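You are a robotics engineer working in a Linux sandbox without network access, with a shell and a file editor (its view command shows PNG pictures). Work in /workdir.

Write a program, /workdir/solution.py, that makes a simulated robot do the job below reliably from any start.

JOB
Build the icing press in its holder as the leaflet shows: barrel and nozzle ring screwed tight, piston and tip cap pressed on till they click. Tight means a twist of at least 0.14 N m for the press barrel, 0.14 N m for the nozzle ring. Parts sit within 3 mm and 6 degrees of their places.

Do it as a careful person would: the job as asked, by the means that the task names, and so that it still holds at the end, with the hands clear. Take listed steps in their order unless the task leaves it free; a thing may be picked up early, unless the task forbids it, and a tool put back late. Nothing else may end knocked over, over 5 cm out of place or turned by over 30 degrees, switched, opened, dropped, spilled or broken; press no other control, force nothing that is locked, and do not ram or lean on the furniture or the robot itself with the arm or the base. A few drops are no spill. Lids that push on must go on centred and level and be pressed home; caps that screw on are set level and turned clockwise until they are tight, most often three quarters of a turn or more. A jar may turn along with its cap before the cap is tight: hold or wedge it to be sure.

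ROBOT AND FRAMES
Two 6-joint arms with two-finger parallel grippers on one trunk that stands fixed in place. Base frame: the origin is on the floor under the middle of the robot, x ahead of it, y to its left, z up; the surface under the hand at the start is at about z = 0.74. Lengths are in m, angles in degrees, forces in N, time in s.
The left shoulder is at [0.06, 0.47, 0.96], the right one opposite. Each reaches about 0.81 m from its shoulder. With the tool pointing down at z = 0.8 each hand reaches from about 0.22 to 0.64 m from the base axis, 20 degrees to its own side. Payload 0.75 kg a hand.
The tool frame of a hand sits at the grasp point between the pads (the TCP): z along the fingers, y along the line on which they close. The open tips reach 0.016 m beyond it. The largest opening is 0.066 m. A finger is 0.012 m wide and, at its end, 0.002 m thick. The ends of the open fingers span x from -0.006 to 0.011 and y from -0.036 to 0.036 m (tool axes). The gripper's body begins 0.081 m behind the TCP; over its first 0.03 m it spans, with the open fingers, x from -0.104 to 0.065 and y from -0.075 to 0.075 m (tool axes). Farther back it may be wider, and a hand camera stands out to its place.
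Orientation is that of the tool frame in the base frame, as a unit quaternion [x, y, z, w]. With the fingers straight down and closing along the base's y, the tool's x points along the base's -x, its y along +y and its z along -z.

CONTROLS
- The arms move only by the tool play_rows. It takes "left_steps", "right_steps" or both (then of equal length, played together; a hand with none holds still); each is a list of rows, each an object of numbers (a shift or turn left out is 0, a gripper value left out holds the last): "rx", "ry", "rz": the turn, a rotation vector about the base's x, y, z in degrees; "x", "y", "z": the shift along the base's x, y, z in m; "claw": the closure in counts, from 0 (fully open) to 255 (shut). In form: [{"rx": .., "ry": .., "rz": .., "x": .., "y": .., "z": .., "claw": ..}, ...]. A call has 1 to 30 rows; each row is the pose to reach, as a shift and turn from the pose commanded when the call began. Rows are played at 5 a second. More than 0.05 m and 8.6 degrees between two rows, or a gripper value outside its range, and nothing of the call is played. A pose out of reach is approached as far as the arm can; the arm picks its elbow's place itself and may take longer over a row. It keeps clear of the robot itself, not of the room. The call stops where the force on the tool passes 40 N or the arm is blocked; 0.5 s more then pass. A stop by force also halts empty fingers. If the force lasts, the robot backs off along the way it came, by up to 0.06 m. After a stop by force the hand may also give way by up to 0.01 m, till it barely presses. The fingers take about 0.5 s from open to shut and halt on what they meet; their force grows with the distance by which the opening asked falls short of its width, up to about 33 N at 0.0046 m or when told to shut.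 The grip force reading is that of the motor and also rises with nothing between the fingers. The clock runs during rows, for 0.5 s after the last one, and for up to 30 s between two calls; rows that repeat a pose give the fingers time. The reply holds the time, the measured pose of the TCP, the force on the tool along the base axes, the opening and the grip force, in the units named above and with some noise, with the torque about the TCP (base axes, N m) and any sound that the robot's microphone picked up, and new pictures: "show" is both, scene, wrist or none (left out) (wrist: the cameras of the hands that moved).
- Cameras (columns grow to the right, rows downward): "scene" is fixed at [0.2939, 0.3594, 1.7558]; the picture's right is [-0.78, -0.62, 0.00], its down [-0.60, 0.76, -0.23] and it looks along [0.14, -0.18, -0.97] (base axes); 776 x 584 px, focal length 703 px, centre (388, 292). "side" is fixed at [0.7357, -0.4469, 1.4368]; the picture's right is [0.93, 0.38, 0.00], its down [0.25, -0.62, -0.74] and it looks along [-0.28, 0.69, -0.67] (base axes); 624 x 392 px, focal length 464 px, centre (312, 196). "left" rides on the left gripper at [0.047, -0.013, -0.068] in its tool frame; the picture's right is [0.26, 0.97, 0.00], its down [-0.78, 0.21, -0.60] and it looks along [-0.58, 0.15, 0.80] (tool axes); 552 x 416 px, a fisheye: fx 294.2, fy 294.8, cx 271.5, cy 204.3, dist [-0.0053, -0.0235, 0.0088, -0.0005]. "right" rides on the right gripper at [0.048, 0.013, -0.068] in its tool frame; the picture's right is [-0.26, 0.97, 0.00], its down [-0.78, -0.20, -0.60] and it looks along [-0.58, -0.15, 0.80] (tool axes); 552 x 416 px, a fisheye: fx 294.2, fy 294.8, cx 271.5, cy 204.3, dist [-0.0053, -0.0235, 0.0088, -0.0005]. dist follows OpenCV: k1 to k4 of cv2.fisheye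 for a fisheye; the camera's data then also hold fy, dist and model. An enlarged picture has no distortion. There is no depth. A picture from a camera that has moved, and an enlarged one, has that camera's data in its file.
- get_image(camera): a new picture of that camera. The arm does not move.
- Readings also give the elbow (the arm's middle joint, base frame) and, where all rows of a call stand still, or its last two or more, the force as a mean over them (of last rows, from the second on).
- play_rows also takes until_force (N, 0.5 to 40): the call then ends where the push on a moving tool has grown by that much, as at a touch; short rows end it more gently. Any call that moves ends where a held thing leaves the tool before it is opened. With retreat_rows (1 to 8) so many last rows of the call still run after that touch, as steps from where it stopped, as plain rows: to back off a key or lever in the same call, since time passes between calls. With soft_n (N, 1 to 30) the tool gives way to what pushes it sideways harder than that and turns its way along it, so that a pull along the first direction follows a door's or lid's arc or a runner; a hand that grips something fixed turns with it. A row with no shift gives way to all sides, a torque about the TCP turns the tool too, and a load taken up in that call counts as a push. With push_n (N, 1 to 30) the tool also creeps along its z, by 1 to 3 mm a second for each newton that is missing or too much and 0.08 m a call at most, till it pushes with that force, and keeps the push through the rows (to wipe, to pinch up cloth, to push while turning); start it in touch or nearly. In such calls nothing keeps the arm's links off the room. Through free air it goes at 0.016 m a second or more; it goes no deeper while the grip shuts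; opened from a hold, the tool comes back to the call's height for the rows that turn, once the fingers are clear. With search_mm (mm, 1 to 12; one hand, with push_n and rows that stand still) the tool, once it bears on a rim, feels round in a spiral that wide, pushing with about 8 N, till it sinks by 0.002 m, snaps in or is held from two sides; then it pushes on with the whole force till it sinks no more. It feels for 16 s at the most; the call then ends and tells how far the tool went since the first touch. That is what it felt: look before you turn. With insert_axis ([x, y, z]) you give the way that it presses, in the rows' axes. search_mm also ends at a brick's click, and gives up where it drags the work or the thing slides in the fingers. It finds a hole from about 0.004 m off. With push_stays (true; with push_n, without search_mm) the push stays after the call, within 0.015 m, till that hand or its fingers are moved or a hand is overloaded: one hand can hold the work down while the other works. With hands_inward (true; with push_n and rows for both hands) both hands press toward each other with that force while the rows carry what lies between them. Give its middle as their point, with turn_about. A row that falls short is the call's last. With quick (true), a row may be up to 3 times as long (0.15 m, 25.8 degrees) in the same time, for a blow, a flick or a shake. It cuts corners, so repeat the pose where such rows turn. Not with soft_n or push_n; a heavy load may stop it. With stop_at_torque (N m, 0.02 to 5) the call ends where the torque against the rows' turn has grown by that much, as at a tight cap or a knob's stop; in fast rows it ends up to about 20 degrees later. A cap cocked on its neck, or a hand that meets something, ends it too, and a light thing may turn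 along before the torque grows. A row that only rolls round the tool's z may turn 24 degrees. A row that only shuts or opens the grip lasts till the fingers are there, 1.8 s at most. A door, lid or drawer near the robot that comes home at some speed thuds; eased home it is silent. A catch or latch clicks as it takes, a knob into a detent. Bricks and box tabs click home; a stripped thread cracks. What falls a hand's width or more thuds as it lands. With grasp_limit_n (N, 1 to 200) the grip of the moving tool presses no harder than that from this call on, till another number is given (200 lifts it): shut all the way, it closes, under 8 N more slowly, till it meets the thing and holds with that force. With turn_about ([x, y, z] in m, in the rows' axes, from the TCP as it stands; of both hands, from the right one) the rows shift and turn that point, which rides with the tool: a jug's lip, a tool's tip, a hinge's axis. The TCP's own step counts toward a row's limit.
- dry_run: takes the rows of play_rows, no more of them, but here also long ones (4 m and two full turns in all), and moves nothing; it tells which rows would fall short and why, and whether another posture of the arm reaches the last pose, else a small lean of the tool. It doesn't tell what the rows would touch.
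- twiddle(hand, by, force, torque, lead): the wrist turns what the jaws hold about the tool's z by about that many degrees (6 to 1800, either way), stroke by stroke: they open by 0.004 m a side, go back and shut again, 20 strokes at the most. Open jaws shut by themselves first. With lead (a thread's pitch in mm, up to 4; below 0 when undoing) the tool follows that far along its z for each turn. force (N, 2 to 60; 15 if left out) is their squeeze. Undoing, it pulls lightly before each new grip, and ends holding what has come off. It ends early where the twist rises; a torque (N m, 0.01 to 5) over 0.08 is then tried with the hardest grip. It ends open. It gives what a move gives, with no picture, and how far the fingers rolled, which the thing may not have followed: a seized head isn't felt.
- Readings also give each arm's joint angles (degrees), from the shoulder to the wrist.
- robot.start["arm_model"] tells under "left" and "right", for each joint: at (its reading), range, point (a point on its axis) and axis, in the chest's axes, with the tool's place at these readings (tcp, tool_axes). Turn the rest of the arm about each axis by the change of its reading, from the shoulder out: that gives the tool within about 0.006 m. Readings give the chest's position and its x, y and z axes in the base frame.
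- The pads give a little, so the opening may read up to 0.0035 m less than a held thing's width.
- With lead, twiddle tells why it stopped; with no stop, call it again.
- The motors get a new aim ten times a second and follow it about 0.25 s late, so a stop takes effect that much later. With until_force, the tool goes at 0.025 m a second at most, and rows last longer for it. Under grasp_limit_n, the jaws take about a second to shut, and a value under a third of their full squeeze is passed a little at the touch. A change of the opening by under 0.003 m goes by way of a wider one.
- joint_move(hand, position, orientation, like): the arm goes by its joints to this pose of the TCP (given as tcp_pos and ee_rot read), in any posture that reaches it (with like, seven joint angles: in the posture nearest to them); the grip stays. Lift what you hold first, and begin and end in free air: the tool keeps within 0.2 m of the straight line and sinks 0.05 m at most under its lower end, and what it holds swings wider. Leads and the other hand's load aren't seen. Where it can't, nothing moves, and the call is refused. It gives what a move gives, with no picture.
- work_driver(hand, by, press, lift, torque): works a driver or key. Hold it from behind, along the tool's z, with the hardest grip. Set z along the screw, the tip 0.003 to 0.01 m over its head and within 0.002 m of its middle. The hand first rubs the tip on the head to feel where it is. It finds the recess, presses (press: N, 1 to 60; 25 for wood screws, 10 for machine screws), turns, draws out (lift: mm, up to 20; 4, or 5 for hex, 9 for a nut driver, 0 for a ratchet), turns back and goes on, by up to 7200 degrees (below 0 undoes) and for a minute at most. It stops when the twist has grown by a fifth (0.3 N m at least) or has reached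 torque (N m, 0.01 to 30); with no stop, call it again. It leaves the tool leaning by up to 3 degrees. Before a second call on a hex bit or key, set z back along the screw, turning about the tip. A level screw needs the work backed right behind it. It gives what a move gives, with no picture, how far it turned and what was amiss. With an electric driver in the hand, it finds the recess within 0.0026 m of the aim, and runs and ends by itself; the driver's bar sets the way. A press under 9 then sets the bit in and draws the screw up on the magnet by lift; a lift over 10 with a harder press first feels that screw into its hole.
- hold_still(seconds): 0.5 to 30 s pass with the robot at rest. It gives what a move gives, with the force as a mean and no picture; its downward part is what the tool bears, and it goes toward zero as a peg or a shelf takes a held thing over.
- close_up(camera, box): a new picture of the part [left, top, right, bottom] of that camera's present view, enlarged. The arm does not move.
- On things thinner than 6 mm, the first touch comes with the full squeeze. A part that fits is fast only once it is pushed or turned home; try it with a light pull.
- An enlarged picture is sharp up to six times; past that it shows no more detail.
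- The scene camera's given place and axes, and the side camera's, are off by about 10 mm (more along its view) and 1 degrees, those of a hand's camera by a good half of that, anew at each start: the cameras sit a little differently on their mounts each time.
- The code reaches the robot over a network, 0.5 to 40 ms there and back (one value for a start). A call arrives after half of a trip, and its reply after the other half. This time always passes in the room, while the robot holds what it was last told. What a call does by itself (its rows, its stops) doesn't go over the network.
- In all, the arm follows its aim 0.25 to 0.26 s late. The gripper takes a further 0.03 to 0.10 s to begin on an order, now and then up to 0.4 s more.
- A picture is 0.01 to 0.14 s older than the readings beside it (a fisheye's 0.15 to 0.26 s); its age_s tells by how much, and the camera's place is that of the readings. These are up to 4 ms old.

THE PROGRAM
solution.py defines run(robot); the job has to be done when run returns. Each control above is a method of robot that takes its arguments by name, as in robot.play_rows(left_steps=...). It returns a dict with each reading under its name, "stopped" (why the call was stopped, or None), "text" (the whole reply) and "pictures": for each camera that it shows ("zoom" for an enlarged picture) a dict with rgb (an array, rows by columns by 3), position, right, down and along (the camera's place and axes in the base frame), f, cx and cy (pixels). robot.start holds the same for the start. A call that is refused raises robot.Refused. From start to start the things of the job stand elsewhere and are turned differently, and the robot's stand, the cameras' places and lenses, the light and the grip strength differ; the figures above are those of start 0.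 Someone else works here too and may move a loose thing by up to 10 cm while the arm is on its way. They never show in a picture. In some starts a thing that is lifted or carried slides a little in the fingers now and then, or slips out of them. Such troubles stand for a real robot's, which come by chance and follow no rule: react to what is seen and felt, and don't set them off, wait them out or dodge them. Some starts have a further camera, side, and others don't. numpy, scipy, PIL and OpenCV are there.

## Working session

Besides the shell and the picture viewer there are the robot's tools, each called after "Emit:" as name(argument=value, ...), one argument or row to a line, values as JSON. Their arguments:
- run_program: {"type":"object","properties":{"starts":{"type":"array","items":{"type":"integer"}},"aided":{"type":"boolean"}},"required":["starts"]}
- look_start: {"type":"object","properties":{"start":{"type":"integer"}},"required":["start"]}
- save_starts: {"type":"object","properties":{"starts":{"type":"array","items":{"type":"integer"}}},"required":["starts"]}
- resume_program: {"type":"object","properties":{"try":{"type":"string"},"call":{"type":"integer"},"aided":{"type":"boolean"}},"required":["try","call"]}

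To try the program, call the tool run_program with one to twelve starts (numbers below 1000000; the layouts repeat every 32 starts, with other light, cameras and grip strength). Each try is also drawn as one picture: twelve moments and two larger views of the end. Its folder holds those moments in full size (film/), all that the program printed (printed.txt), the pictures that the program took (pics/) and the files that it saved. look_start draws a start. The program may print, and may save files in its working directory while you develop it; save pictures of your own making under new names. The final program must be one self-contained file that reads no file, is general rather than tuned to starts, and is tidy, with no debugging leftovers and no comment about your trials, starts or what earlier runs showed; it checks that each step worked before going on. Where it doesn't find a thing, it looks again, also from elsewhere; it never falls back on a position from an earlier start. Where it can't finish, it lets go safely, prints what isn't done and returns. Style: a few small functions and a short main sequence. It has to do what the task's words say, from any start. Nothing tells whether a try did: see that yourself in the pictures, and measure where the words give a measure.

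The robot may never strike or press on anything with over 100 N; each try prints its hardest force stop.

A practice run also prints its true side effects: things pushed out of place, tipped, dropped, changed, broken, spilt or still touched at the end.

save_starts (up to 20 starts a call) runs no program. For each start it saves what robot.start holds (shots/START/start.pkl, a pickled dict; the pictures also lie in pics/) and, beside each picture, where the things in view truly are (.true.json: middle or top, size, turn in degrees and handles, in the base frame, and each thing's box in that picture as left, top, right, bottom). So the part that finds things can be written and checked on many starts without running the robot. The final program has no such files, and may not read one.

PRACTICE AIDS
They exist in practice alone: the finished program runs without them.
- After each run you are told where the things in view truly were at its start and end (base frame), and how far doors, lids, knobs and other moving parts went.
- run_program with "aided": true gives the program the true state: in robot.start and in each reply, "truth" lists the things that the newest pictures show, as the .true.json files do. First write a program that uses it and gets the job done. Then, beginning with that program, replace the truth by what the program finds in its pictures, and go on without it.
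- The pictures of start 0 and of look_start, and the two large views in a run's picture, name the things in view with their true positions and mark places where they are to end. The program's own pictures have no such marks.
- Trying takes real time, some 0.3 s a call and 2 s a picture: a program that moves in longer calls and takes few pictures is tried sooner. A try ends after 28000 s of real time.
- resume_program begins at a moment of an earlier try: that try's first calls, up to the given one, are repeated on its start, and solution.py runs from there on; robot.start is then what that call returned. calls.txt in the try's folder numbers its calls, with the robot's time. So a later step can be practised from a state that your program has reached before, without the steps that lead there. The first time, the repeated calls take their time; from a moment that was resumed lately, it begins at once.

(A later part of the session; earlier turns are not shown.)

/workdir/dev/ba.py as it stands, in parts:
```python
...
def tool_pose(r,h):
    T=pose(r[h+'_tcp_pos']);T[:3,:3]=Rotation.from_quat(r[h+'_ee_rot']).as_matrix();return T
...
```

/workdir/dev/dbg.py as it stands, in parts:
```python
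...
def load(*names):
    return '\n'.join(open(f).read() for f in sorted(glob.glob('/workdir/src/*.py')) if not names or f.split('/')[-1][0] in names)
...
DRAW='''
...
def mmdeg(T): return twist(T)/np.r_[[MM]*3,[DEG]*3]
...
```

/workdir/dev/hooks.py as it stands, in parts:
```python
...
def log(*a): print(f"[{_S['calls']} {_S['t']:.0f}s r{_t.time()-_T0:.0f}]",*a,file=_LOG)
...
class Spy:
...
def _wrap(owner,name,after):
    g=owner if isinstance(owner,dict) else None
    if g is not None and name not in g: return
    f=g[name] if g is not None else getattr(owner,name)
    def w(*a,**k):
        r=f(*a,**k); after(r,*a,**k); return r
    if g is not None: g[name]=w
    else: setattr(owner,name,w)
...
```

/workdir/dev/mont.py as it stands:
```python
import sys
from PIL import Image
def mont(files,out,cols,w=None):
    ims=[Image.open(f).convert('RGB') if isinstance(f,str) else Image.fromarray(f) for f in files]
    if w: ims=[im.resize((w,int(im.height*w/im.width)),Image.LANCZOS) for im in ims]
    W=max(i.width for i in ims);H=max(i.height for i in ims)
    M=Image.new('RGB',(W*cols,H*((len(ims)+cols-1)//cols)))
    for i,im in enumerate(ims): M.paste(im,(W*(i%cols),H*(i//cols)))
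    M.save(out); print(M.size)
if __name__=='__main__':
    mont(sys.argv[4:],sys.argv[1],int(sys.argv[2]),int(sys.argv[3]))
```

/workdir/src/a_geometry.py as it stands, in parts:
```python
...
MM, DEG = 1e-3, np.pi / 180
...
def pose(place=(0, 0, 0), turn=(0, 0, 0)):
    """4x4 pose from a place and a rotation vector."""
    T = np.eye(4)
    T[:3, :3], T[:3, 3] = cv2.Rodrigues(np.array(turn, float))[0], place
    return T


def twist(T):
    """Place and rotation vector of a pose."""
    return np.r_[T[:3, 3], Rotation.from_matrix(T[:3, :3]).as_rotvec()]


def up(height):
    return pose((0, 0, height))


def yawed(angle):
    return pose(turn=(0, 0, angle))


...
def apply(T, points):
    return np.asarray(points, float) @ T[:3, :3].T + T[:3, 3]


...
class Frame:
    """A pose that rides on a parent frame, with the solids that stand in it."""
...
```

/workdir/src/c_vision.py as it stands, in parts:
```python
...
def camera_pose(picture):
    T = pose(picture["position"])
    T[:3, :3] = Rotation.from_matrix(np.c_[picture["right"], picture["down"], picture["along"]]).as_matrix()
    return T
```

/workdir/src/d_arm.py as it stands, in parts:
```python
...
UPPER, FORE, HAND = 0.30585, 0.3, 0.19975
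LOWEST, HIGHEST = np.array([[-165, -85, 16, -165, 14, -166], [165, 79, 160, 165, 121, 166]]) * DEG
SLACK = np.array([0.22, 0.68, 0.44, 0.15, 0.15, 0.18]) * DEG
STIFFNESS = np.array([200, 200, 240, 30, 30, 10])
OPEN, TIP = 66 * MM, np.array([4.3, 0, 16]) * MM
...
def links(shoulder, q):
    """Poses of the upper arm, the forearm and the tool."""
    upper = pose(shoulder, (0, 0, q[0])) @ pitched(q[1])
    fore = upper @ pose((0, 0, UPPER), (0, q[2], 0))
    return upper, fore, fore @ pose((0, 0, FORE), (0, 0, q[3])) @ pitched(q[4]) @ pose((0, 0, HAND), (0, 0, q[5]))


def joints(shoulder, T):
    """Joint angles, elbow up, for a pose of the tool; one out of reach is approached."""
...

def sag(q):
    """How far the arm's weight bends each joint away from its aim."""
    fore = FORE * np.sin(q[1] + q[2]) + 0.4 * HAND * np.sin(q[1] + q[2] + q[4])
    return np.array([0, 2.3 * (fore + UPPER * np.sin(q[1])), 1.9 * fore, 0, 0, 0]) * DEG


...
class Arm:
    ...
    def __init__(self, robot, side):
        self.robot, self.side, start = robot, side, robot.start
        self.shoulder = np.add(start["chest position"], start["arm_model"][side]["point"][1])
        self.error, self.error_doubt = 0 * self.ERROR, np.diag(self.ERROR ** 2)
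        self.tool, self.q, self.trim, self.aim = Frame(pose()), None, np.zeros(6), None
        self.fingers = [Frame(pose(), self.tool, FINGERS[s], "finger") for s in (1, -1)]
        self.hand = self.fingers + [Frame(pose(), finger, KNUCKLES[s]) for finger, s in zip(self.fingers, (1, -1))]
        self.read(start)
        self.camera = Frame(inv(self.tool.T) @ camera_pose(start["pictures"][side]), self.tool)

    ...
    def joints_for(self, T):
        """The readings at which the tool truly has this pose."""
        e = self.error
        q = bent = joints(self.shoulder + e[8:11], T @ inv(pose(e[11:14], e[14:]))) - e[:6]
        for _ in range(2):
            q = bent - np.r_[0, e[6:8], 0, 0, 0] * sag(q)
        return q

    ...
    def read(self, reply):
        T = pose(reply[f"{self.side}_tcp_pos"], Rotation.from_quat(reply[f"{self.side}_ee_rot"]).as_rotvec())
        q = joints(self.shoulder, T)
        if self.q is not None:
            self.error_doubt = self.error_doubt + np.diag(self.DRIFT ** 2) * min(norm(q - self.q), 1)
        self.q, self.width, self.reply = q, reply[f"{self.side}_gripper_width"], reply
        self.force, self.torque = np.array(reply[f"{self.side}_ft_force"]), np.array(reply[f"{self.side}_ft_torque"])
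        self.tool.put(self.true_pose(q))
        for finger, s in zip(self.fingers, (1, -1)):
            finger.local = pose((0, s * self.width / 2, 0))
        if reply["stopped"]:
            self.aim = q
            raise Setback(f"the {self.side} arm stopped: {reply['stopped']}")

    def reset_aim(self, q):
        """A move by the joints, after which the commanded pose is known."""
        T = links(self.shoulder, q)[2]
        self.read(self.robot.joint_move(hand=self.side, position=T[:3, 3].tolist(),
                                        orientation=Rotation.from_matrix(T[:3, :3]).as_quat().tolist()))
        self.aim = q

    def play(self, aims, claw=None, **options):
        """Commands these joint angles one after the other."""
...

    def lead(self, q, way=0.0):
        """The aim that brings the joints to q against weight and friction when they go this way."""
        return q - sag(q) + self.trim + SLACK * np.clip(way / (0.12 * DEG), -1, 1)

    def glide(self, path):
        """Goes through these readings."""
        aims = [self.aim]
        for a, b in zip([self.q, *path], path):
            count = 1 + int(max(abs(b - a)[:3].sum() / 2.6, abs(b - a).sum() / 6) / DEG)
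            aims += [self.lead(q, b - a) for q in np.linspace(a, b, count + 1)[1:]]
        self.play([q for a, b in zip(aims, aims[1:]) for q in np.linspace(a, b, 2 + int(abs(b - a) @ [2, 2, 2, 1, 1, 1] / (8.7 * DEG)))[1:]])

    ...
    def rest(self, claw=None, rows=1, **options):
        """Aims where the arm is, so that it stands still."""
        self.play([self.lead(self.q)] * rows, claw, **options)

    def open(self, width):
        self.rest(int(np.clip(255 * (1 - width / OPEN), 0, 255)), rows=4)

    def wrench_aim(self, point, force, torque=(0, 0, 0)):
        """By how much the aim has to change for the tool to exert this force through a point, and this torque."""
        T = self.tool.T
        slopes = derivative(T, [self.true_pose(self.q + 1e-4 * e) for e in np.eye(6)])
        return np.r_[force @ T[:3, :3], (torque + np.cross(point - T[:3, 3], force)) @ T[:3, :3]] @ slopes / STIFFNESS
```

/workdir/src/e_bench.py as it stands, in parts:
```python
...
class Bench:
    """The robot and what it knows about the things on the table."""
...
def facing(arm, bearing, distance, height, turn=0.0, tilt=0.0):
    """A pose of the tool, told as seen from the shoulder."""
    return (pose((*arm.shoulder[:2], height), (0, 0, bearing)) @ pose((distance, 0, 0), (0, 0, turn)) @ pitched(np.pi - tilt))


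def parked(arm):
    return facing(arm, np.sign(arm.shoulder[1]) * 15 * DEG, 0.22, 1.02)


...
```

View /workdir/view/a.png

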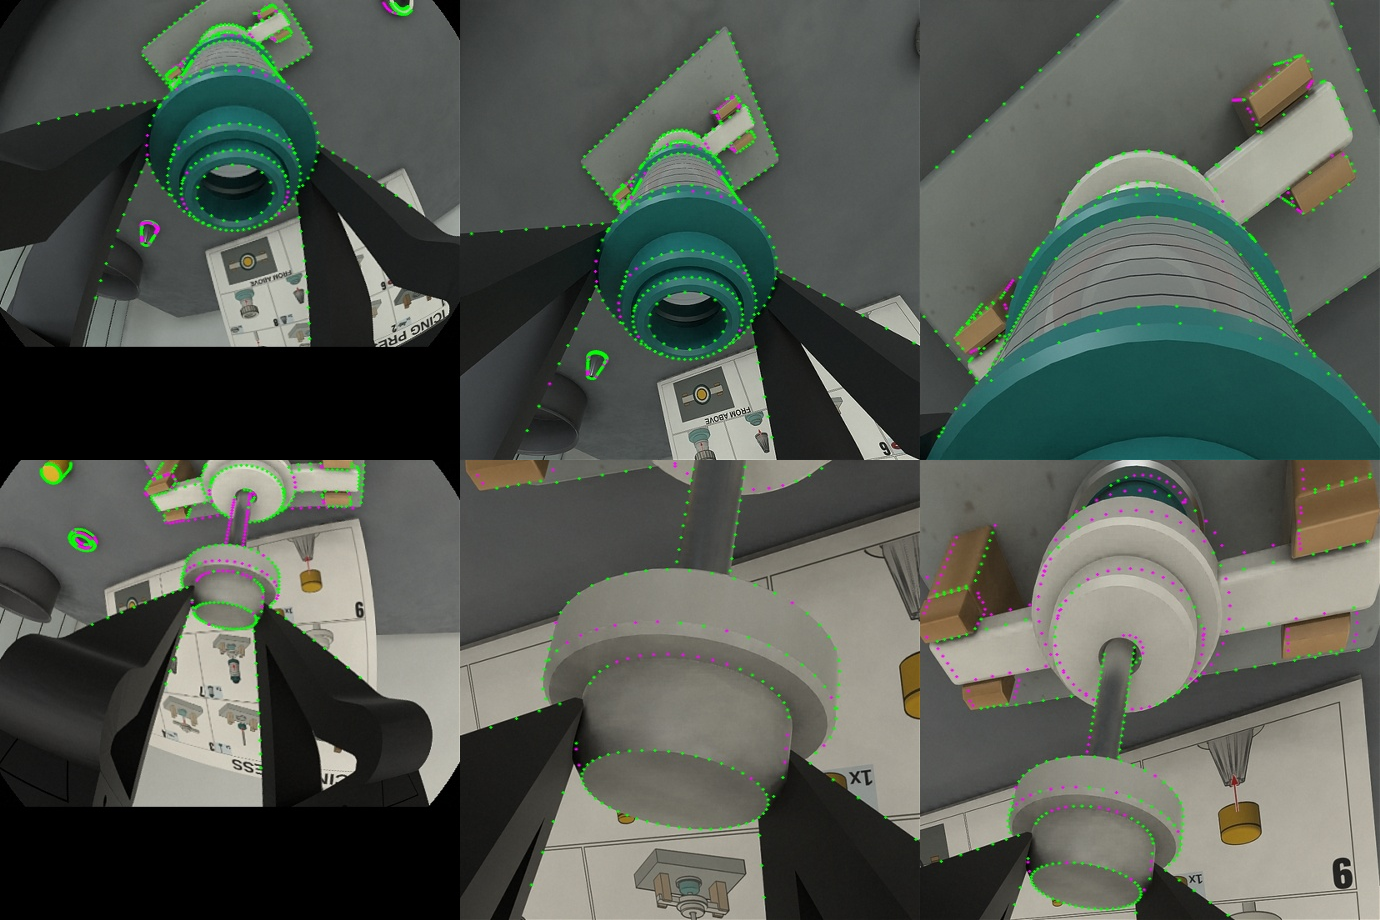

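```bash
cd /workdir && python - <<'E'
s=open('src/d_arm.py').read()
s=s.replace('''        T = pose(reply[f"{self.side}_tcp_pos"], Rotation.from_quat(reply[f"{self.side}_ee_rot"]).as_rotvec())
        q = joints(self.shoulder, T)
''','''        q = np.delete(reply[f"{self.side}_joint angles"], 2) * SENSE[self.side] * DEG + CRANK
        T = links(self.shoulder, q)[2]
        q += np.linalg.pinv(levers(self.shoulder, q, T[:3, 3])[:3]) @ (reply[f"{self.side}_tcp_pos"] - T[:3, 3])
''')
s=s.replace("LOWEST, HIGHEST =",'''SENSE, CRANK = {"left": [-1, 1, 1, -1, 1, -1], "right": 1}, np.array([0, 11.228, -11.228, 0, 0, 0]) * DEG
LOWEST, HIGHEST =''',1)
s=s.replace('''def sag(q):''','''def levers(shoulder, q, point):
    """How a point of the tool shifts, and how the tool turns, with each joint (columns)."""
    upper, fore, tool = links(shoulder, q)
    wrist = apply(fore, (0, 0, FORE))
    axes = np.array([(0, 0, 1), upper[:3, 1], fore[:3, 1], fore[:3, 2], (fore @ yawed(q[3]))[:3, 1], tool[:3, 2]])
    return np.c_[np.cross(axes, point - np.array([shoulder, shoulder, fore[:3, 3], wrist, wrist, wrist])), axes].T


def sag(q):''')
open('src/d_arm.py','w').write(s)
E
cat >> dev/hooks.py <<'E'
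_PL=open('plays.txt','w',buffering=1)
_wrap(Arm,'play',lambda r,a,*x,**k:print(_S['calls'],int(a.side=='right'),*np.r_[a.aim/DEG,a.q/DEG,a.force,a.torque,a.width/MM,a.reply[a.side+'_grasp_force'],a.tool.place/MM].round(3),file=_PL))
E
cat > dev/x2.py <<'E'
def run(robot):
    np.set_printoptions(formatter={'float':lambda x:f'{x:5.2f}'},linewidth=250)
    bench=Bench(Spy(robot))
    for arm in bench.arms: arm.reset_aim(arm.joints_for(parked(arm)))
    a=bench.arms[0]
    for d,turn,tilt in((.45,0,0),(.6,60,34)):
        T=facing(a,-.6,d,.95,turn*DEG,tilt*DEG);q=a.joints_for(T);a.glide([q])
        def show(t): log(t,(a.aim-a.q+sag(a.q))/DEG,(a.q-q)/DEG,(a.tool.place-T[:3,3])/MM,a.force)
        w=np.array([1,1,-1,1,1,1.])
        for name,prof in(('fast',[1.6,1.6,0]),('slow',[1.6,1.6,1.2,.8,.4,0])):
            for i in range(5):
                a.play([a.lead(q,w)-w*SLACK*1.5*min(f,1)-w*f*.5*DEG for f in prof]);show(name)
            a.rest();show('rest')
        for amp in (1.3,2):
          for i in range(4):
            a.play([a.lead(q+w*(-1)**i*DEG,w*(-1)**i)]+[a.lead(q)+SLACK*w*amp*f for f in (-1,.9,-.8,.7,-.6,.5,-.4,.3,0)]);show('ring')
E
./mk dev/x2.py
```

```text
(no output)
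```

Emit:
run_program(
  starts=[0],
  aided=true,
)

```text
start 0: the program ran to its end; ended at 94 s after 46 calls; force stops 0; side effects: none; picture: runs/013_start0/film.png
truly, at the start (base frame, m): press holder middle [0.291, 0.214, 0.774], turned 74.0 degrees; plunger middle [0.439, 0.113, 0.789], turned 136.0 degrees; winged press head middle [0.571, 0.264, 0.75], turned 176.0 degrees; piston seal middle [0.448, 0.231, 0.744], turned -143.0 degrees; star nozzle middle [0.615, 0.056, 0.76], turned 154.0 degrees; piston middle [0.451, 0.306, 0.75], turned -63.0 degrees; press barrel middle [0.605, 0.133, 0.793], turned -177.0 degrees; nozzle ring middle [0.431, 0.415, 0.749], turned -131.0 degrees; tip cap middle [0.438, -0.139, 0.75], turned 109.0 degrees; cake tin middle [0.57, -0.31, 0.777], turned -90.0 degrees
truly, at the end (base frame, m): press holder middle [0.291, 0.214, 0.774], turned 74.0 degrees; plunger middle [0.439, 0.113, 0.789], turned 136.0 degrees; winged press head middle [0.571, 0.264, 0.75], turned 176.0 degrees; piston seal middle [0.448, 0.231, 0.744], turned -143.0 degrees; star nozzle middle [0.615, 0.056, 0.76], turned 154.0 degrees; piston middle [0.451, 0.306, 0.75], turned -63.0 degrees; press barrel middle [0.605, 0.133, 0.793], turned -177.0 degrees; nozzle ring middle [0.431, 0.415, 0.749], turned -131.0 degrees; tip cap middle [0.438, -0.139, 0.75], turned 109.0 degrees; press leaflet middle [0.785, 0.212, 0.873], turned -98.0 degrees; cake tin middle [0.57, -0.31, 0.777], turned -90.0 degrees
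```

```bash
cd /workdir && cat $(ls -d runs/* | tail -1)/log.txt
```

```text
[5 16s r16] fast [ 0.20  0.72 -0.59  0.13  0.15  0.18] [ 0.02 -0.04  0.15  0.02 -0.00 -0.00] [-0.40  0.59 -0.40] [-2.70  2.00 -1.00]
[6 18s r17] fast [ 0.24  0.56 -0.42  0.15  0.06  0.28] [-0.02  0.12 -0.02 -0.00  0.09 -0.10] [-0.30 -0.01 -0.80] [-3.10  1.90 -1.10]
[7 19s r18] fast [ 0.26  0.60 -0.43  0.16  0.04  0.38] [-0.04  0.08 -0.01 -0.01  0.11 -0.20] [-0.50 -0.11 -0.60] [-3.30  2.40 -1.40]
[8 20s r19] fast [ 0.32  0.66 -0.45  0.24  0.03  0.48] [-0.10  0.02  0.01 -0.09  0.12 -0.30] [-1.00 -0.61 -0.20] [-2.40  1.50 -1.30]
[9 21s r20] fast [ 0.24  0.68 -0.52  0.15  0.05  0.38] [-0.02 -0.00  0.08  0.00  0.10 -0.20] [-0.70  0.29 -0.40] [-3.10  2.30 -1.00]
[10 22s r21] rest [-0.01 -0.09  0.14 -0.01 -0.18  0.00] [-0.01  0.09 -0.06  0.01  0.28 -0.20] [-0.60  0.39 -0.40] [ 0.90  0.20 -0.40]
[11 23s r23] slow [ 0.13  0.79 -0.67  0.24  0.28  0.18] [ 0.09 -0.11  0.23 -0.09 -0.13 -0.00] [-0.30  0.69 -0.30] [-3.40  2.40  0.00]
[12 25s r24] slow [ 0.23  0.50 -0.24  0.24 -0.17  0.08] [-0.01  0.18 -0.20 -0.09  0.32  0.10] [-0.40 -0.21 -0.40] [-2.40  1.10 -0.30]
[13 27s r25] slow [ 0.25  0.71 -0.57  0.15  0.19 -0.02] [-0.03 -0.03  0.13 -0.00 -0.04  0.20] [-0.50  0.09 -0.40] [-3.30  2.20 -0.80]
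[14 28s r27] slow [ 0.22  0.77 -0.60  0.24  0.20  0.38] [ 0.00 -0.09  0.15 -0.09 -0.05 -0.20] [-0.60  0.09 -0.10] [-3.90  1.40 -0.30]
[15 30s r28] slow [ 0.16  0.43 -0.23  0.26 -0.18  0.28] [ 0.06  0.25 -0.21 -0.11  0.33 -0.10] [-0.10  0.19 -0.90] [-2.70  2.20 -0.80]
[16 31s r28] rest [-0.00 -0.03  0.06 -0.00 -0.12  0.00] [ 0.06  0.28 -0.27 -0.11  0.45 -0.10] [-0.20  0.29 -0.80] [ 1.10  0.70 -0.10]
[17 33s r30] ring [-0.25 -0.27  0.08  0.11 -0.15 -0.40] [ 0.25  0.27 -0.08 -0.11  0.15  0.40] [ 0.70  1.39 -1.70] [ 1.10  0.40 -0.30]
[18 36s r32] ring [ 0.05  0.24 -0.22  0.21 -0.05 -0.20] [-0.05 -0.25  0.22 -0.21  0.05  0.20] [-1.60 -0.21  0.80] [-1.90  1.30 -0.60]
[19 38s r34] ring [-0.11 -0.35  0.16  0.09  0.11  0.00] [ 0.11  0.36 -0.16 -0.09 -0.11 -0.00] [ 1.20 -0.11 -2.00] [ 1.60 -1.00  0.10]
[20 41s r36] ring [ 0.18  0.48 -0.42  0.13  0.08  0.20] [-0.18 -0.49  0.42 -0.13 -0.08 -0.20] [-2.40 -0.61  1.70] [-1.90  1.60 -1.20]
[21 44s r38] ring [-0.17 -0.35  0.44  0.10 -0.21 -0.40] [ 0.17  0.36 -0.44 -0.10  0.21  0.40] [ 1.60  0.09 -0.60] [ 1.30 -0.30  0.00]
[22 46s r40] ring [-0.01  0.20 -0.16  0.09 -0.09  0.10] [ 0.01 -0.21  0.16 -0.09  0.09 -0.10] [-1.00  0.39  0.80] [-2.30  1.70 -1.20]
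[23 48s r43] ring [-0.06 -0.22  0.20  0.01 -0.01  0.00] [ 0.06  0.22 -0.20 -0.01  0.01 -0.00] [ 1.00 -0.11 -0.70] [ 1.70 -0.60  0.50]
[24 51s r45] ring [ 0.07  0.11 -0.05  0.08  0.02  0.20] [-0.07 -0.11  0.05 -0.08 -0.02 -0.20] [-0.60 -0.61  0.60] [-0.30  1.30  0.00]
[27 60s r53] fast [ 0.07  0.87 -0.60  0.70  0.18  0.21] [ 0.15 -0.19  0.16 -0.55 -0.03 -0.03] [-0.50  0.49  0.00] [-3.80  3.40  0.20]
[28 61s r54] fast [ 0.07  0.68 -0.56  0.69  0.22  0.11] [ 0.15  0.00  0.12 -0.54 -0.07  0.07] [-0.40  0.29 -1.70] [-3.70  3.20 -1.10]
[29 62s r55] fast [ 0.05  0.67 -0.35  0.68  0.14  0.31] [ 0.17  0.02 -0.09 -0.53  0.01 -0.13] [ 0.10  0.29 -0.60] [-3.40  3.10 -1.40]
[30 63s r57] fast [ 0.11  0.67 -0.49  0.68  0.19  0.21] [ 0.11  0.01  0.05 -0.53 -0.04 -0.03] [-0.50 -0.11 -1.30] [-2.80  2.30 -1.30]
[31 64s r58] fast [ 0.10  0.66 -0.59  0.61  0.39  0.21] [ 0.12  0.02  0.15 -0.46 -0.24 -0.03] [-0.10 -0.21 -1.80] [-3.20  2.90 -1.40]
[32 65s r59] rest [-0.05 -0.02  0.11 -0.02 -0.04  0.00] [ 0.16  0.03  0.04 -0.44 -0.21 -0.03] [ 0.40  0.09 -1.30] [ 0.10 -1.10  0.20]
[33 66s r61] slow [ 0.23  0.74 -0.71  0.51  0.24  0.51] [-0.01 -0.06  0.27 -0.36 -0.09 -0.33] [-1.20 -0.41 -1.60] [-3.20  3.70 -1.20]
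[34 68s r63] slow [ 0.11  0.89 -0.56  0.57  0.12 -0.09] [ 0.11 -0.21  0.12 -0.42  0.03  0.27] [-0.50  0.49  0.70] [-3.70  3.80 -1.10]
[35 70s r65] slow [ 0.09  0.78 -0.35  0.78  0.02  0.11] [ 0.13 -0.10 -0.09 -0.63  0.13  0.07] [-0.60 -0.01  0.40] [-3.70  3.00 -0.60]
[36 72s r66] slow [ 0.15  0.75 -0.75  0.49  0.34  0.31] [ 0.07 -0.07  0.31 -0.34 -0.19 -0.13] [-0.60  0.09 -1.60] [-3.00  2.30 -0.20]
[37 73s r69] slow [ 0.13  0.90 -0.85  0.68  0.42  0.21] [ 0.09 -0.23  0.41 -0.53 -0.27 -0.03] [-0.90 -0.11 -0.90] [-3.60  3.30 -0.80]
[38 74s r71] rest [ 0.02  0.02  0.14  0.32 -0.07  0.00] [ 0.07 -0.24  0.27 -0.84 -0.19 -0.03] [-1.50 -1.01 -0.50] [ 3.10 -3.10  0.10]
[39 76s r74] ring [-0.22  0.03 -0.15  0.35  0.12 -0.27] [ 0.22 -0.03  0.15 -0.35 -0.12  0.27] [ 0.50  1.19 -1.10] [ 2.10 -1.10  0.10]
[40 79s r77] ring [ 0.04  0.09  0.16  0.44 -0.25 -0.07] [-0.04 -0.09 -0.16 -0.44  0.25  0.07] [-1.30 -0.91  1.00] [-2.20  2.40  0.20]
[41 82s r80] ring [-0.13 -0.41  0.18  0.35  0.08 -0.17] [ 0.13  0.42 -0.18 -0.35 -0.08  0.17] [ 0.60 -0.11 -3.80] [ 4.00 -2.90  0.40]
[42 84s r82] ring [ 0.16  0.21  0.05  0.35 -0.27  0.03] [-0.16 -0.21 -0.05 -0.35  0.27 -0.03] [-2.10 -1.41  1.70] [-3.00  2.40 -0.20]
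[43 87s r85] ring [-0.02 -0.27  0.07  0.35 -0.15  0.03] [ 0.02  0.27 -0.07 -0.35  0.15 -0.03] [-0.80 -0.21 -3.10] [ 1.30 -0.10  0.00]
[44 89s r87] ring [ 0.05  0.34 -0.09  0.33 -0.12  0.13] [-0.05 -0.35  0.09 -0.33  0.12 -0.13] [-1.40 -0.61  2.40] [-2.90  0.00 -0.70]
[45 92s r90] ring [-0.17 -0.18  0.36  0.44 -0.46 -0.17] [ 0.17  0.18 -0.36 -0.44  0.46  0.17] [-0.10  1.09 -0.80] [-1.80  1.20 -1.30]
[46 94s r93] ring [ 0.05  0.21  0.04  0.45 -0.18  0.03] [-0.05 -0.21 -0.04 -0.45  0.18 -0.03] [-1.50 -0.91  1.50] [-1.40  0.00 -0.10]
```

```bash
cd /workdir && cat dev/m7.py | head -30; cat > dev/k2.py <<'E'
from dbg import *
exec(load('a','b','c','d')+DRAW); exec(open('dev/ba.py').read())
th,out=pickle.load(open('runs/009_start10/views.pkl','rb'))
sh=np.array([.06,.47,.96])
M=[inv(tool_pose(o['read'],'left'))@camera_pose(o['wide']) for o in out]
e=np.array([mmdeg(inv(M[0])@m) for m in M]);print(e.std(0))
M0=M[0]@pose(e.mean(0)[:3]*MM,e.mean(0)[3:]*DEG)
for o in out[:18]:
    q=np.delete(o['read']["left_joint angles"], 2) * SENSE['left'] * DEG + CRANK
    qc=joints(sh,camera_pose(o['wide'])@inv(M0))
    print(o['tag'].ljust(12),(q-CRANK)/DEG-o['qc'],(qc-q)/DEG,mmdeg(inv(camera_pose(out[0]['wide'])@inv(M0))@camera_pose(o['wide'])@inv(M0)))
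E
python dev/k2.py; python dev/m7.py 2>&1 | head -32
```

```text
from dbg import *
exec(load('a','b','c')+DRAW); exec(open('dev/ba.py').read());exec(open('dev/base0.py').read());exec(open('dev/kin0.py').read())
np.set_printoptions(formatter={'float':lambda x:f'{x:5.2f}'},linewidth=200)
SF=buildf(DF);M=pickle.load(open('dev/mounts.pkl','rb'));P=pickle.load(open('dev/m3.pkl','rb'))[10][2]
th,out=pickle.load(open('runs/009_start10/views.pkl','rb'));bs=[Frame(T,None,SOLIDS[n],n) for n,T in P.items()]
class R_: pass
r=R_();r.start=out[0]['read'];a=Arm(r,'left');C=None
for o in out:
    T0=tool_pose(o['read'],'left');tl=Frame(T0 if C is None else T0@C);cam=Frame(M[0],tl);f,oc=fingers(tl,.066,SF);others=f+oc;v=View(o['wide'],cam)
    if C is None: slide_camera(v,tl,bs,others,9*DEG,3*MM,np.arange(-6,7,2)*DEG)
    fit([v],bs,{tl:doubt(15,3)},others,reaches=(12,6,3,1.5));Tw=tl.T;C=inv(T0)@Tw
    fit([View(z,cam) for z in o['zooms'].values()],bs,{tl:doubt(15,3)},others,reaches=(6,3,1.2));T=tl.T
    a.read(o['read']);print(f"{o['tag']:12s}",'dq',a.ik(T[:3,3],T[:3,:3])-a.q,'wide-zoom',mmdeg(inv(T)@Tw))
[0.18 0.22 0.15 0.04 0.06 0.05]
0 1 fast     [ 0.11  0.53  0.25  0.22  0.06 -0.01] [-0.04 -0.    0.04  0.04 -0.06 -0.13] [ 0. -0. -0. -0.  0. -0.]
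0 1 later    [ 0.11  0.53  0.25  0.22  0.06 -0.01] [-0.05  0.01  0.03  0.07 -0.05 -0.14] [ 0.04  0.02  0.11 -0.03  0.02  0.01]
0 1 slow     [ 0.21  0.63  0.55  0.12 -0.04 -0.01] [ 0.02 -0.03  0.01  0.06 -0.   -0.08] [ 1.71  1.17  1.79  0.01  0.31 -0.15]
0 -1 fast    [-0.19  0.63  0.55  0.12 -0.04 -0.01] [ 0.03  0.01  0.02  0.08 -0.05 -0.08] [ 1.94 -1.92  2.03  0.06  0.3   0.25]
0 -1 later   [-0.19  0.63  0.55  0.12 -0.04 -0.01] [ 0.03  0.01  0.01  0.08 -0.04 -0.08] [ 1.95 -1.92  2.04  0.06  0.31  0.25]
0 -1 slow    [-0.29  0.63  0.55  0.12  0.16  0.09] [-0.04  0.01  0.01  0.06 -0.06 -0.08] [ 2.72 -3.22  1.99  0.08  0.49  0.5 ]
1 1 fast     [-0.19  1.83  0.55  0.02  0.06 -0.01] [ 0.01 -0.   -0.07  0.05 -0.04 -0.03] [ 4.85 -2.31 10.94  0.04  1.52  0.27]
1 1 later    [-0.19  1.53  0.65  0.02 -0.14  0.19] [ 0.03  0.04 -0.05  0.07 -0.04 -0.09] [ 4.23 -2.16  9.47  0.06  1.18  0.4 ]
1 1 slow     [-0.09  1.93  0.55 -0.08  0.06  0.19] [-0.04  0.01  0.03  0.04 -0.02 -0.07] [ 5.89 -2.15 12.26  0.11  1.77  0.32]
1 -1 fast    [-0.09  0.43  0.55 -0.08  0.06  0.19] [-0.03 -0.01  0.03 -0.03 -0.03 -0.03] [ 1.96 -2.45  0.4   0.32  0.24  0.28]
1 -1 later   [-0.09  0.43  0.55 -0.18  0.06  0.19] [-0.03  0.03  0.    0.06 -0.07 -0.04] [ 1.76 -2.52  0.61  0.33  0.22  0.26]
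1 -1 slow    [-0.09  0.33  0.65 -0.08  0.06  0.19] [-0.02  0.    0.02  0.03 -0.05 -0.12] [ 2.27 -2.11  0.12  0.26  0.23  0.21]
3 1 fast     [-0.09  0.33  0.65  0.32 -0.24 -0.01] [-0.01  0.03 -0.05  0.03  0.04 -0.09] [ 1.04 -1.03  0.05 -0.04 -0.06  0.26]
3 1 later    [-0.09  0.33  0.65  0.22 -0.14 -0.11] [-0.01  0.04 -0.04  0.06  0.02 -0.04] [ 1.38 -1.23  0.11  0.01  0.04  0.17]
3 1 slow     [-0.09  0.53  0.65  0.32 -0.14 -0.01] [-0.05  0.04 -0.01  0.05 -0.07 -0.06] [ 1.75 -1.29  1.79 -0.07  0.17  0.35]
3 -1 fast    [-0.09  0.53  0.65 -0.18 -0.04 -0.01] [-0.01  0.02 -0.03  0.02  0.03 -0.09] [ 2.44 -2.43  1.6   0.34  0.39 -0.02]
3 -1 later   [-0.09  0.53  0.65 -0.08  0.06 -0.01] [-0.01  0.04 -0.06  0.04 -0.01 -0.1 ] [ 2.47 -2.08  1.61  0.24  0.42  0.04]
3 -1 slow    [-0.09  0.63  0.55 -0.18  0.36  0.09] [-0.02  0.02 -0.03 -0.03 -0.07 -0.05] [ 3.05 -2.54  1.91  0.35  0.68  0.09]
0 1 fast     dq [ 1.85 -0.52  0.62 -3.39 -0.53  1.73] wide-zoom [-0.59  2.59 -0.65  0.02  0.07 -0.31]
0 1 later    dq [ 1.23 -0.44  0.54 -3.38 -0.41  1.69] wide-zoom [-0.35  0.19 -0.41  0.01  0.09 -0.04]
0 1 slow     dq [ 1.23 -0.48  0.59 -3.46 -0.39  1.71] wide-zoom [-0.19  0.10 -0.42 -0.02  0.07 -0.03]
0 -1 fast    dq [ 0.47 -0.44  0.59 -3.52 -0.44  1.80] wide-zoom [-0.20  0.05 -0.42 -0.03  0.04 -0.03]
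0 -1 later   dq [ 1.28 -0.44  0.59 -3.51 -0.44  1.78] wide-zoom [-0.26  0.14 -0.45  0.02  0.07 -0.03]
0 -1 slow    dq [ 1.25 -0.46  0.60 -3.38 -0.48  1.73] wide-zoom [-0.30  0.13 -0.43  0.01  0.09 -0.02]
1 1 fast     dq [ 1.22 -0.17  0.64 -3.38 -0.57  1.68] wide-zoom [-0.12  0.19  0.53  0.07  0.20 -0.04]
1 1 later    dq [ 1.21 -0.51  0.67 -3.41 -0.56  1.59] wide-zoom [-0.26  0.14 -0.43  0.02  0.08 -0.03]
1 1 slow     dq [ 1.19 -0.49  0.68 -3.33 -0.58  1.62] wide-zoom [-0.23  0.18 -0.47  0.04  0.10 -0.03]
1 -1 fast    dq [ 1.20 -0.80  0.68 -3.30 -0.44  1.67] wide-zoom [-0.56  0.13 -1.70  0.02 -0.09 -0.00]
1 -1 later   dq [ 1.20 -0.55  0.73 -3.34 -0.54  1.66] wide-zoom [-0.26  0.06 -0.41 -0.02  0.07 -0.04]
1 -1 slow    dq [ 1.25 -0.52  0.66 -3.47 -0.44  1.72] wide-zoom [-0.23  0.10 -0.40 -0.00  0.08 -0.02]
3 1 fast     dq [ 1.20 -0.42  0.53 -3.27 -0.39  1.58] wide-zoom [-0.12  0.19 -0.44 -0.08  0.04  0.01]
3 1 later    dq [ 1.20 -0.43  0.53 -3.41 -0.39  1.73] wide-zoom [-0.15  0.05 -0.43 -0.04  0.06 -0.01]
3 1 slow     dq [ 1.20 -0.49  0.58 -3.34 -0.42  1.59] wide-zoom [-0.22  0.16 -0.40  0.01  0.07 -0.01]
3 -1 fast    dq [ 1.17 -0.43  0.50 -3.63 -0.46  1.55] wide-zoom [-0.31 -0.33 -0.35  0.11  0.06 -0.11]
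3 -1 later   dq [ 1.21 -0.45  0.54 -3.34 -0.40  1.58] wide-zoom [-0.18  0.19 -0.42  0.03  0.07 -0.01]
3 -1 slow    dq [ 1.22 -0.44  0.56 -3.35 -0.39  1.68] wide-zoom [-0.22  0.12 -0.43  0.01  0.07 -0.03]
4 1 fast     dq [ 1.22 -0.43  0.50 -3.41  0.19  1.75] wide-zoom [-0.28  0.08 -0.51 -0.00  0.09 -0.03]
4 1 later    dq [ 1.27 -0.41  0.46 -3.49 -0.30  1.85] wide-zoom [-0.16 -0.04 -0.56 -0.03  0.07 -0.04]
4 1 slow     dq [ 1.22 -0.51  0.70 -3.32 -0.58  1.67] wide-zoom [-0.19  0.12 -0.45  0.00  0.07 -0.03]
4 -1 fast    dq [ 1.27 -0.50  0.64 -3.48 -0.50  1.85] wide-zoom [-0.12  0.05 -0.44 -0.02  0.05 -0.02]
4 -1 later   dq [ 1.27 -0.50  0.65 -3.46 -0.51  1.83] wide-zoom [-0.21  0.14 -0.45  0.01  0.07 -0.02]
4 -1 slow    dq [ 1.25 -0.43  0.53 -3.44 -0.35  1.80] wide-zoom [-0.15  0.04 -0.42 -0.02  0.06 -0.02]
5 1 fast     dq [ 1.14 -0.45  0.55 -3.20 -0.38  1.81] wide-zoom [-0.16  0.07 -0.53 -0.01  0.07  0.20]
5 1 later    dq [ 1.14 -0.46  0.55 -3.21 -0.37  1.49] wide-zoom [-0.20  0.08 -0.42 -0.01  0.06 -0.02]
5 1 slow     dq [ 1.23 -0.46  0.57 -3.46 -0.40  1.83] wide-zoom [-0.24  0.09 -0.47  0.00  0.08 -0.04]
5 -1 fast    dq [ 1.21 -0.47  0.61 -3.43 -0.46  1.50] wide-zoom [-0.25  0.15 -0.57  0.04  0.10 -0.17]
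5 -1 later   dq [ 1.18 -0.49  0.68 -3.27 -0.50  1.52] wide-zoom [-0.21  0.12 -0.45  0.02  0.05 -0.02]
5 -1 slow    dq [ 1.20 -0.49  0.60 -3.36 -0.41  1.66] wide-zoom [-0.26  0.09 -0.41 -0.01  0.07 -0.03]
```

```bash
cd /workdir && python - <<'E'
s=open('src/d_arm.py').read()
a=s.index("    def lead(");b=s.index("    def open(")
s=s[:a]+'''    def glide(self, path, push=0.0, claw=None, **options):
        """Goes through these readings, aiming ahead of them by what weight and friction take, and by push."""
        aims = [self.aim]
        for q in np.add(path, self.trim):
            way = q - self.meant
            self.lean = (self.lean + way / (0.06 * DEG)).clip(-1, 1)
            count = 1 + int(max(abs(way)[:3].sum() / 3.6, abs(way).sum() / 8) / DEG)
            aims += [p - sag(p) + SLACK * self.lean + push for p in np.linspace(self.meant, q, count + 1)[1:]]
            self.meant = q
        self.play([q for a, b in zip(aims, aims[1:]) for q in np.linspace(a, b, 2 + int(stride(a, b)))[1:]], claw, **options)

    def miss(self, goal):
        """The shift of the working point, and the turn, that are left to this pose of the tool."""
        return apply(goal, self.point) - apply(self.tool.T, self.point), twist(goal @ inv(self.tool.T))[3:]

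    def correct(self, shift, turn):
        turn = turn - turn.clip(-0.25 * DEG, 0.25 * DEG)
        step = np.linalg.solve(levers(self.shoulder, self.q, apply(links(self.shoulder, self.q)[2], self.point)), np.r_[shift, turn])
        self.trim = (self.trim + 0.6 * step).clip(-DEG, DEG)

    def settle(self, goal, within=0.4 * MM, tries=10):
        """Corrects in free air till the working point is in line with the goal."""
        for _ in range(tries):
            self.glide([self.joints_for(goal)])
            shift, turn = self.miss(goal)
            if norm(shift * [1, 1, 0.5]) < within and norm(turn) < 0.4 * DEG + 12 * within:
                break
            self.correct(shift, turn)

    def rest(self, claw=None, rows=1, **options):
        """Takes the lead over friction out of the aim, so that the arm stands still."""
        self.lean *= 0
        self.glide([self.meant - self.trim] * rows, claw=claw, **options)

    def relax(self):
        """Aims where the arm is, so that it pushes no longer."""
        self.meant = self.q + self.trim
        self.rest()

'''+s[b:]
a=s.index("    def wrench_aim(")
s=s[:a]+'''    def push_for(self, force):
        """By how much the aim has to lead for the working point to exert this force."""
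        return force @ levers(self.shoulder, self.q, apply(links(self.shoulder, self.q)[2], self.point))[:3] / STIFFNESS
'''
s=s.replace('''def sag(q):''','''def stride(a, b):
    """The step between two postures as a share of the longest that a row may make."""
    step = twist(inv(links((0, 0, 0), a)[2]) @ links((0, 0, 0), b)[2])
    return max(norm(step[:3]) / 0.047, norm(step[3:]) / (8.2 * DEG))


def sag(q):''')
s=s.replace("self.tool, self.q, self.trim, self.aim = Frame(pose()), None, np.zeros(6), None","self.tool, self.point, self.trim, self.lean = Frame(pose()), TIP, np.zeros(6), np.zeros(6)\n        self.q = self.aim = self.meant = None")
s=s.replace("            self.aim = q\n            raise","            self.aim = self.meant = q\n            raise").replace("        self.aim = q\n\n","        self.aim, self.meant = q, self.q\n\n")
s=s.replace("[0.22, 0.68, 0.44, 0.15, 0.15, 0.18]","[0.19, 0.62, 0.42, 0.12, 0.1, 0.18]")
open('src/d_arm.py','w').write(s)
E
cat > dev/x2.py <<'E'
def run(robot):
    np.set_printoptions(formatter={'float':lambda x:f'{x:4.1f}'},linewidth=250)
    bench=Bench(Spy(robot))
    for arm in bench.arms: arm.reset_aim(arm.joints_for(parked(arm)))
    a=bench.arms[0]
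    for d,turn,tilt,L in((.45,0,0,0),(.35,0,0,.07),(.6,60,34,0),(.66,0,34,.07),(.55,160,-24,0)):
        T=facing(a,-.6,d,.92,turn*DEG,tilt*DEG);a.glide([a.joints_for(up(.03)@T)]);a.point=TIP+T[2,:3]*-L;a.rest()
        for dz in (0,-.004):
          o=[]
          for i in range(8):
            g=up(dz)@T;a.glide([a.joints_for(g)]);s,t=a.miss(g);o.append(np.r_[s@yawed(-.6)[:3,:3]/MM,norm(t)/DEG]);a.correct(s,t)
          log('hold',*np.array(o).T);p=apply(a.tool.T,a.point);a.rest();log('rest',(apply(a.tool.T,a.point)-p)/MM)
        o=[]
        for i in range(8):
            g=up(dz-.003*(i+1))@T;a.glide([a.joints_for(g)]);s,t=a.miss(g);o.append(np.r_[s@yawed(-.6)[:3,:3]/MM,norm(t)/DEG]);a.correct(s,t)
        log('down',*np.array(o).T)
E
./mk dev/x2.py
```

```text
(no output)
```

Emit:
run_program(
  starts=[5],
  aided=true,
)

```text
start 5: the program ran to its end; ended at 131 s after 144 calls; force stops 0; side effects: none; picture: runs/014_start5/film.png
truly, at the start (base frame, m): press holder middle [0.523, 0.215, 0.774], turned 140.0 degrees; plunger middle [0.367, 0.362, 0.789], turned -146.0 degrees; winged press head middle [0.45, -0.04, 0.75], turned -174.0 degrees; piston seal middle [0.557, 0.074, 0.744], turned 38.0 degrees; star nozzle middle [0.584, -0.077, 0.76], turned 129.0 degrees; piston middle [0.581, 0.351, 0.75], turned 167.0 degrees; press barrel middle [0.287, 0.193, 0.793], turned -58.0 degrees; nozzle ring middle [0.384, 0.514, 0.749], turned 41.0 degrees; tip cap middle [0.382, -0.138, 0.75], turned 164.0 degrees; cake tin middle [0.57, -0.31, 0.777], turned -90.0 degrees
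truly, at the end (base frame, m): press holder middle [0.523, 0.215, 0.774], turned 140.0 degrees; plunger middle [0.367, 0.362, 0.789], turned -146.0 degrees; winged press head middle [0.45, -0.04, 0.75], turned -174.0 degrees; piston seal middle [0.557, 0.074, 0.744], turned 38.0 degrees; star nozzle middle [0.584, -0.077, 0.76], turned 129.0 degrees; piston middle [0.581, 0.351, 0.75], turned 167.0 degrees; press barrel middle [0.287, 0.193, 0.793], turned -58.0 degrees; nozzle ring middle [0.384, 0.514, 0.749], turned 41.0 degrees; tip cap middle [0.382, -0.138, 0.75], turned 164.0 degrees; press leaflet middle [0.807, 0.227, 0.873], turned -90.0 degrees; cake tin middle [0.57, -0.31, 0.777], turned -90.0 degrees
```

```bash
cd /workdir && cut -d']' -f2- $(ls -d runs/* | tail -1)/log.txt
```

```text
 hold [-0.3 -0.4  1.6  1.2 -0.2 -0.3 -0.3  0.6] [ 0.9  0.5 -0.8 -0.7 -0.7 -0.4  0.7  0.5] [-1.6  0.9  1.5  0.3 -0.2 -0.3 -0.2 -0.3] [ 0.4  0.4  0.2  0.3  0.1  0.1  0.2  0.4]
 rest [-0.4 -0.9 -0.1]
 hold [-0.8 -0.4  0.5  1.2 -0.5  0.0  2.0 -2.1] [ 1.2  0.5 -0.2 -0.7 -0.8 -0.7 -0.4 -0.5] [-2.1 -0.4  1.7  1.0  0.3  0.3 -0.2 -1.3] [ 0.3  0.2  0.2  0.4  0.2  0.2  0.6  0.2]
 rest [ 0.2 -0.1 -0.0]
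 down [-2.3 -0.7  0.1 -0.2 -0.3  1.0  0.8  0.2] [-0.4  0.5  0.6  0.8  0.6  0.5  0.4  0.7] [-0.3  0.2  0.5  0.1 -0.8 -0.2  0.7  0.3] [ 0.3  0.3  0.3  0.2  0.4  0.3  0.2  0.3]
 hold [ 1.4  1.9 -0.4  0.6 -0.1 -0.8 -0.9 -0.8] [-1.7 -0.7  0.3  0.2  1.1 -0.2 -0.3 -0.8] [-1.6  2.4  0.5 -0.1 -0.2 -0.4 -0.4 -0.9] [ 0.3  0.2  0.1  0.4  0.2  0.2  0.2  0.2]
 rest [ 0.7 -0.5 -0.0]
 hold [-1.1 -0.8 -0.5 -0.5  0.3  0.3  0.4  1.5] [-0.6  0.7  0.6  0.5  0.0 -0.1 -0.1 -0.7] [ 0.4  0.2 -0.8 -0.8 -0.4 -0.3  1.9  1.8] [ 0.3  0.3  0.4  0.4  0.3  0.3  0.2  0.2]
 rest [ 1.2 -1.0  0.8]
 down [-1.2  0.1  0.5 -1.2 -0.6 -0.0  0.5  0.1] [-0.8 -0.2 -0.2 -0.2 -0.0  0.1  0.1  0.1] [-1.4 -0.4  0.3  0.1 -0.7  0.2  0.8 -0.1] [ 0.2  0.2  0.3  0.2  0.2  0.2  0.2  0.3]
 hold [ 1.5  0.7 -0.2 -0.2 -0.2 -0.5 -0.7  1.3] [ 1.0  0.9  0.2  0.1  0.1 -0.2 -0.0 -0.6] [-0.9  0.9 -0.3 -0.3 -0.2  0.7  3.1  2.7] [ 0.5  0.5  0.3  0.4  0.3  0.2  0.4  0.4]
 rest [-0.8  0.7  1.3]
 hold [-0.4 -0.3 -0.1 -0.5 -0.9 -0.0  0.6 -0.4] [ 0.5 -1.2  0.2  0.4  0.3  0.4 -0.1  0.3] [-3.0 -3.5 -2.7 -1.0  0.1  2.5  0.9  0.6] [ 0.5  0.3  0.3  0.2  0.3  0.1  0.3  0.2]
 rest [-0.5  0.1 -2.6]
 down [-0.3 -0.0  1.3 -0.3 -0.5 -0.6  0.2  0.1] [ 1.0  0.6 -0.1 -0.5 -1.0 -0.7 -0.8 -0.7] [ 0.5 -1.2  0.7  0.8 -0.8 -1.6 -0.5 -0.0] [ 0.3  0.2  0.2  0.1  0.2  0.3  0.3  0.4]
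 hold [-0.7  0.1  0.7  0.9  0.4  0.0 -1.5  0.0] [ 3.2 -0.4 -0.9 -1.1 -0.7 -0.7 -0.3 -0.7] [-1.5 -0.8  2.7 -0.4 -0.6 -0.5 -1.2  1.4] [ 0.2  0.2  0.2  0.4  0.2  0.2  0.3  0.4]
 rest [-0.3 -1.2 -0.2]
 hold [ 0.2 -0.6  1.5  1.1  1.4 -1.2 -0.4  1.1] [-0.5  1.7  1.3  1.1  1.2  1.0 -0.1 -0.2] [ 0.2  2.3  3.4  3.1 -1.0 -4.7 -1.9  3.6] [ 0.4  0.2  0.4  0.3  0.5  0.2  0.4  0.5]
 rest [ 1.0 -0.8 -0.2]
 down [-1.9  1.2  1.3  0.9 -1.3 -0.3 -0.0 -0.6] [-0.3 -0.9 -1.7 -1.6 -0.3  1.1  1.0  1.0] [ 0.3  0.6  0.8 -3.3 -3.5 -1.3 -0.7  0.5] [ 0.4  0.3  0.3  0.3  0.6  0.2  0.2  0.3]
 hold [-0.9  0.2  1.4  0.5  0.0 -0.1  0.1  0.3] [-0.5  0.5  0.4 -0.4 -0.6 -0.7  0.2  0.5] [ 0.4  1.4  1.6  0.6  0.2  0.1 -0.4 -0.4] [ 0.3  0.2  0.4  0.3  0.3  0.4  0.2  0.2]
 rest [ 1.2 -0.6  0.8]
 hold [-1.1  0.4  0.9  0.9 -0.4 -0.7 -0.5 -0.2] [-0.1 -0.3  0.8  0.8  0.2 -0.0 -0.0 -0.7] [-1.3  1.6  1.6  1.2 -1.4 -1.4 -1.2  1.5] [ 0.1  0.2  0.3  0.3  0.2  0.1  0.1  0.2]
 rest [-1.5  1.2 -0.8]
 down [-0.1  0.2  0.3 -0.0 -1.3 -1.0 -0.8  0.5] [ 0.1 -0.0  0.3  0.0 -0.3 -0.9 -0.6 -0.5] [-0.2 -0.0  0.4  0.7 -2.5 -0.9 -0.8  0.6] [ 0.4  0.3  0.3  0.3  0.0  0.2  0.3  0.3]
```

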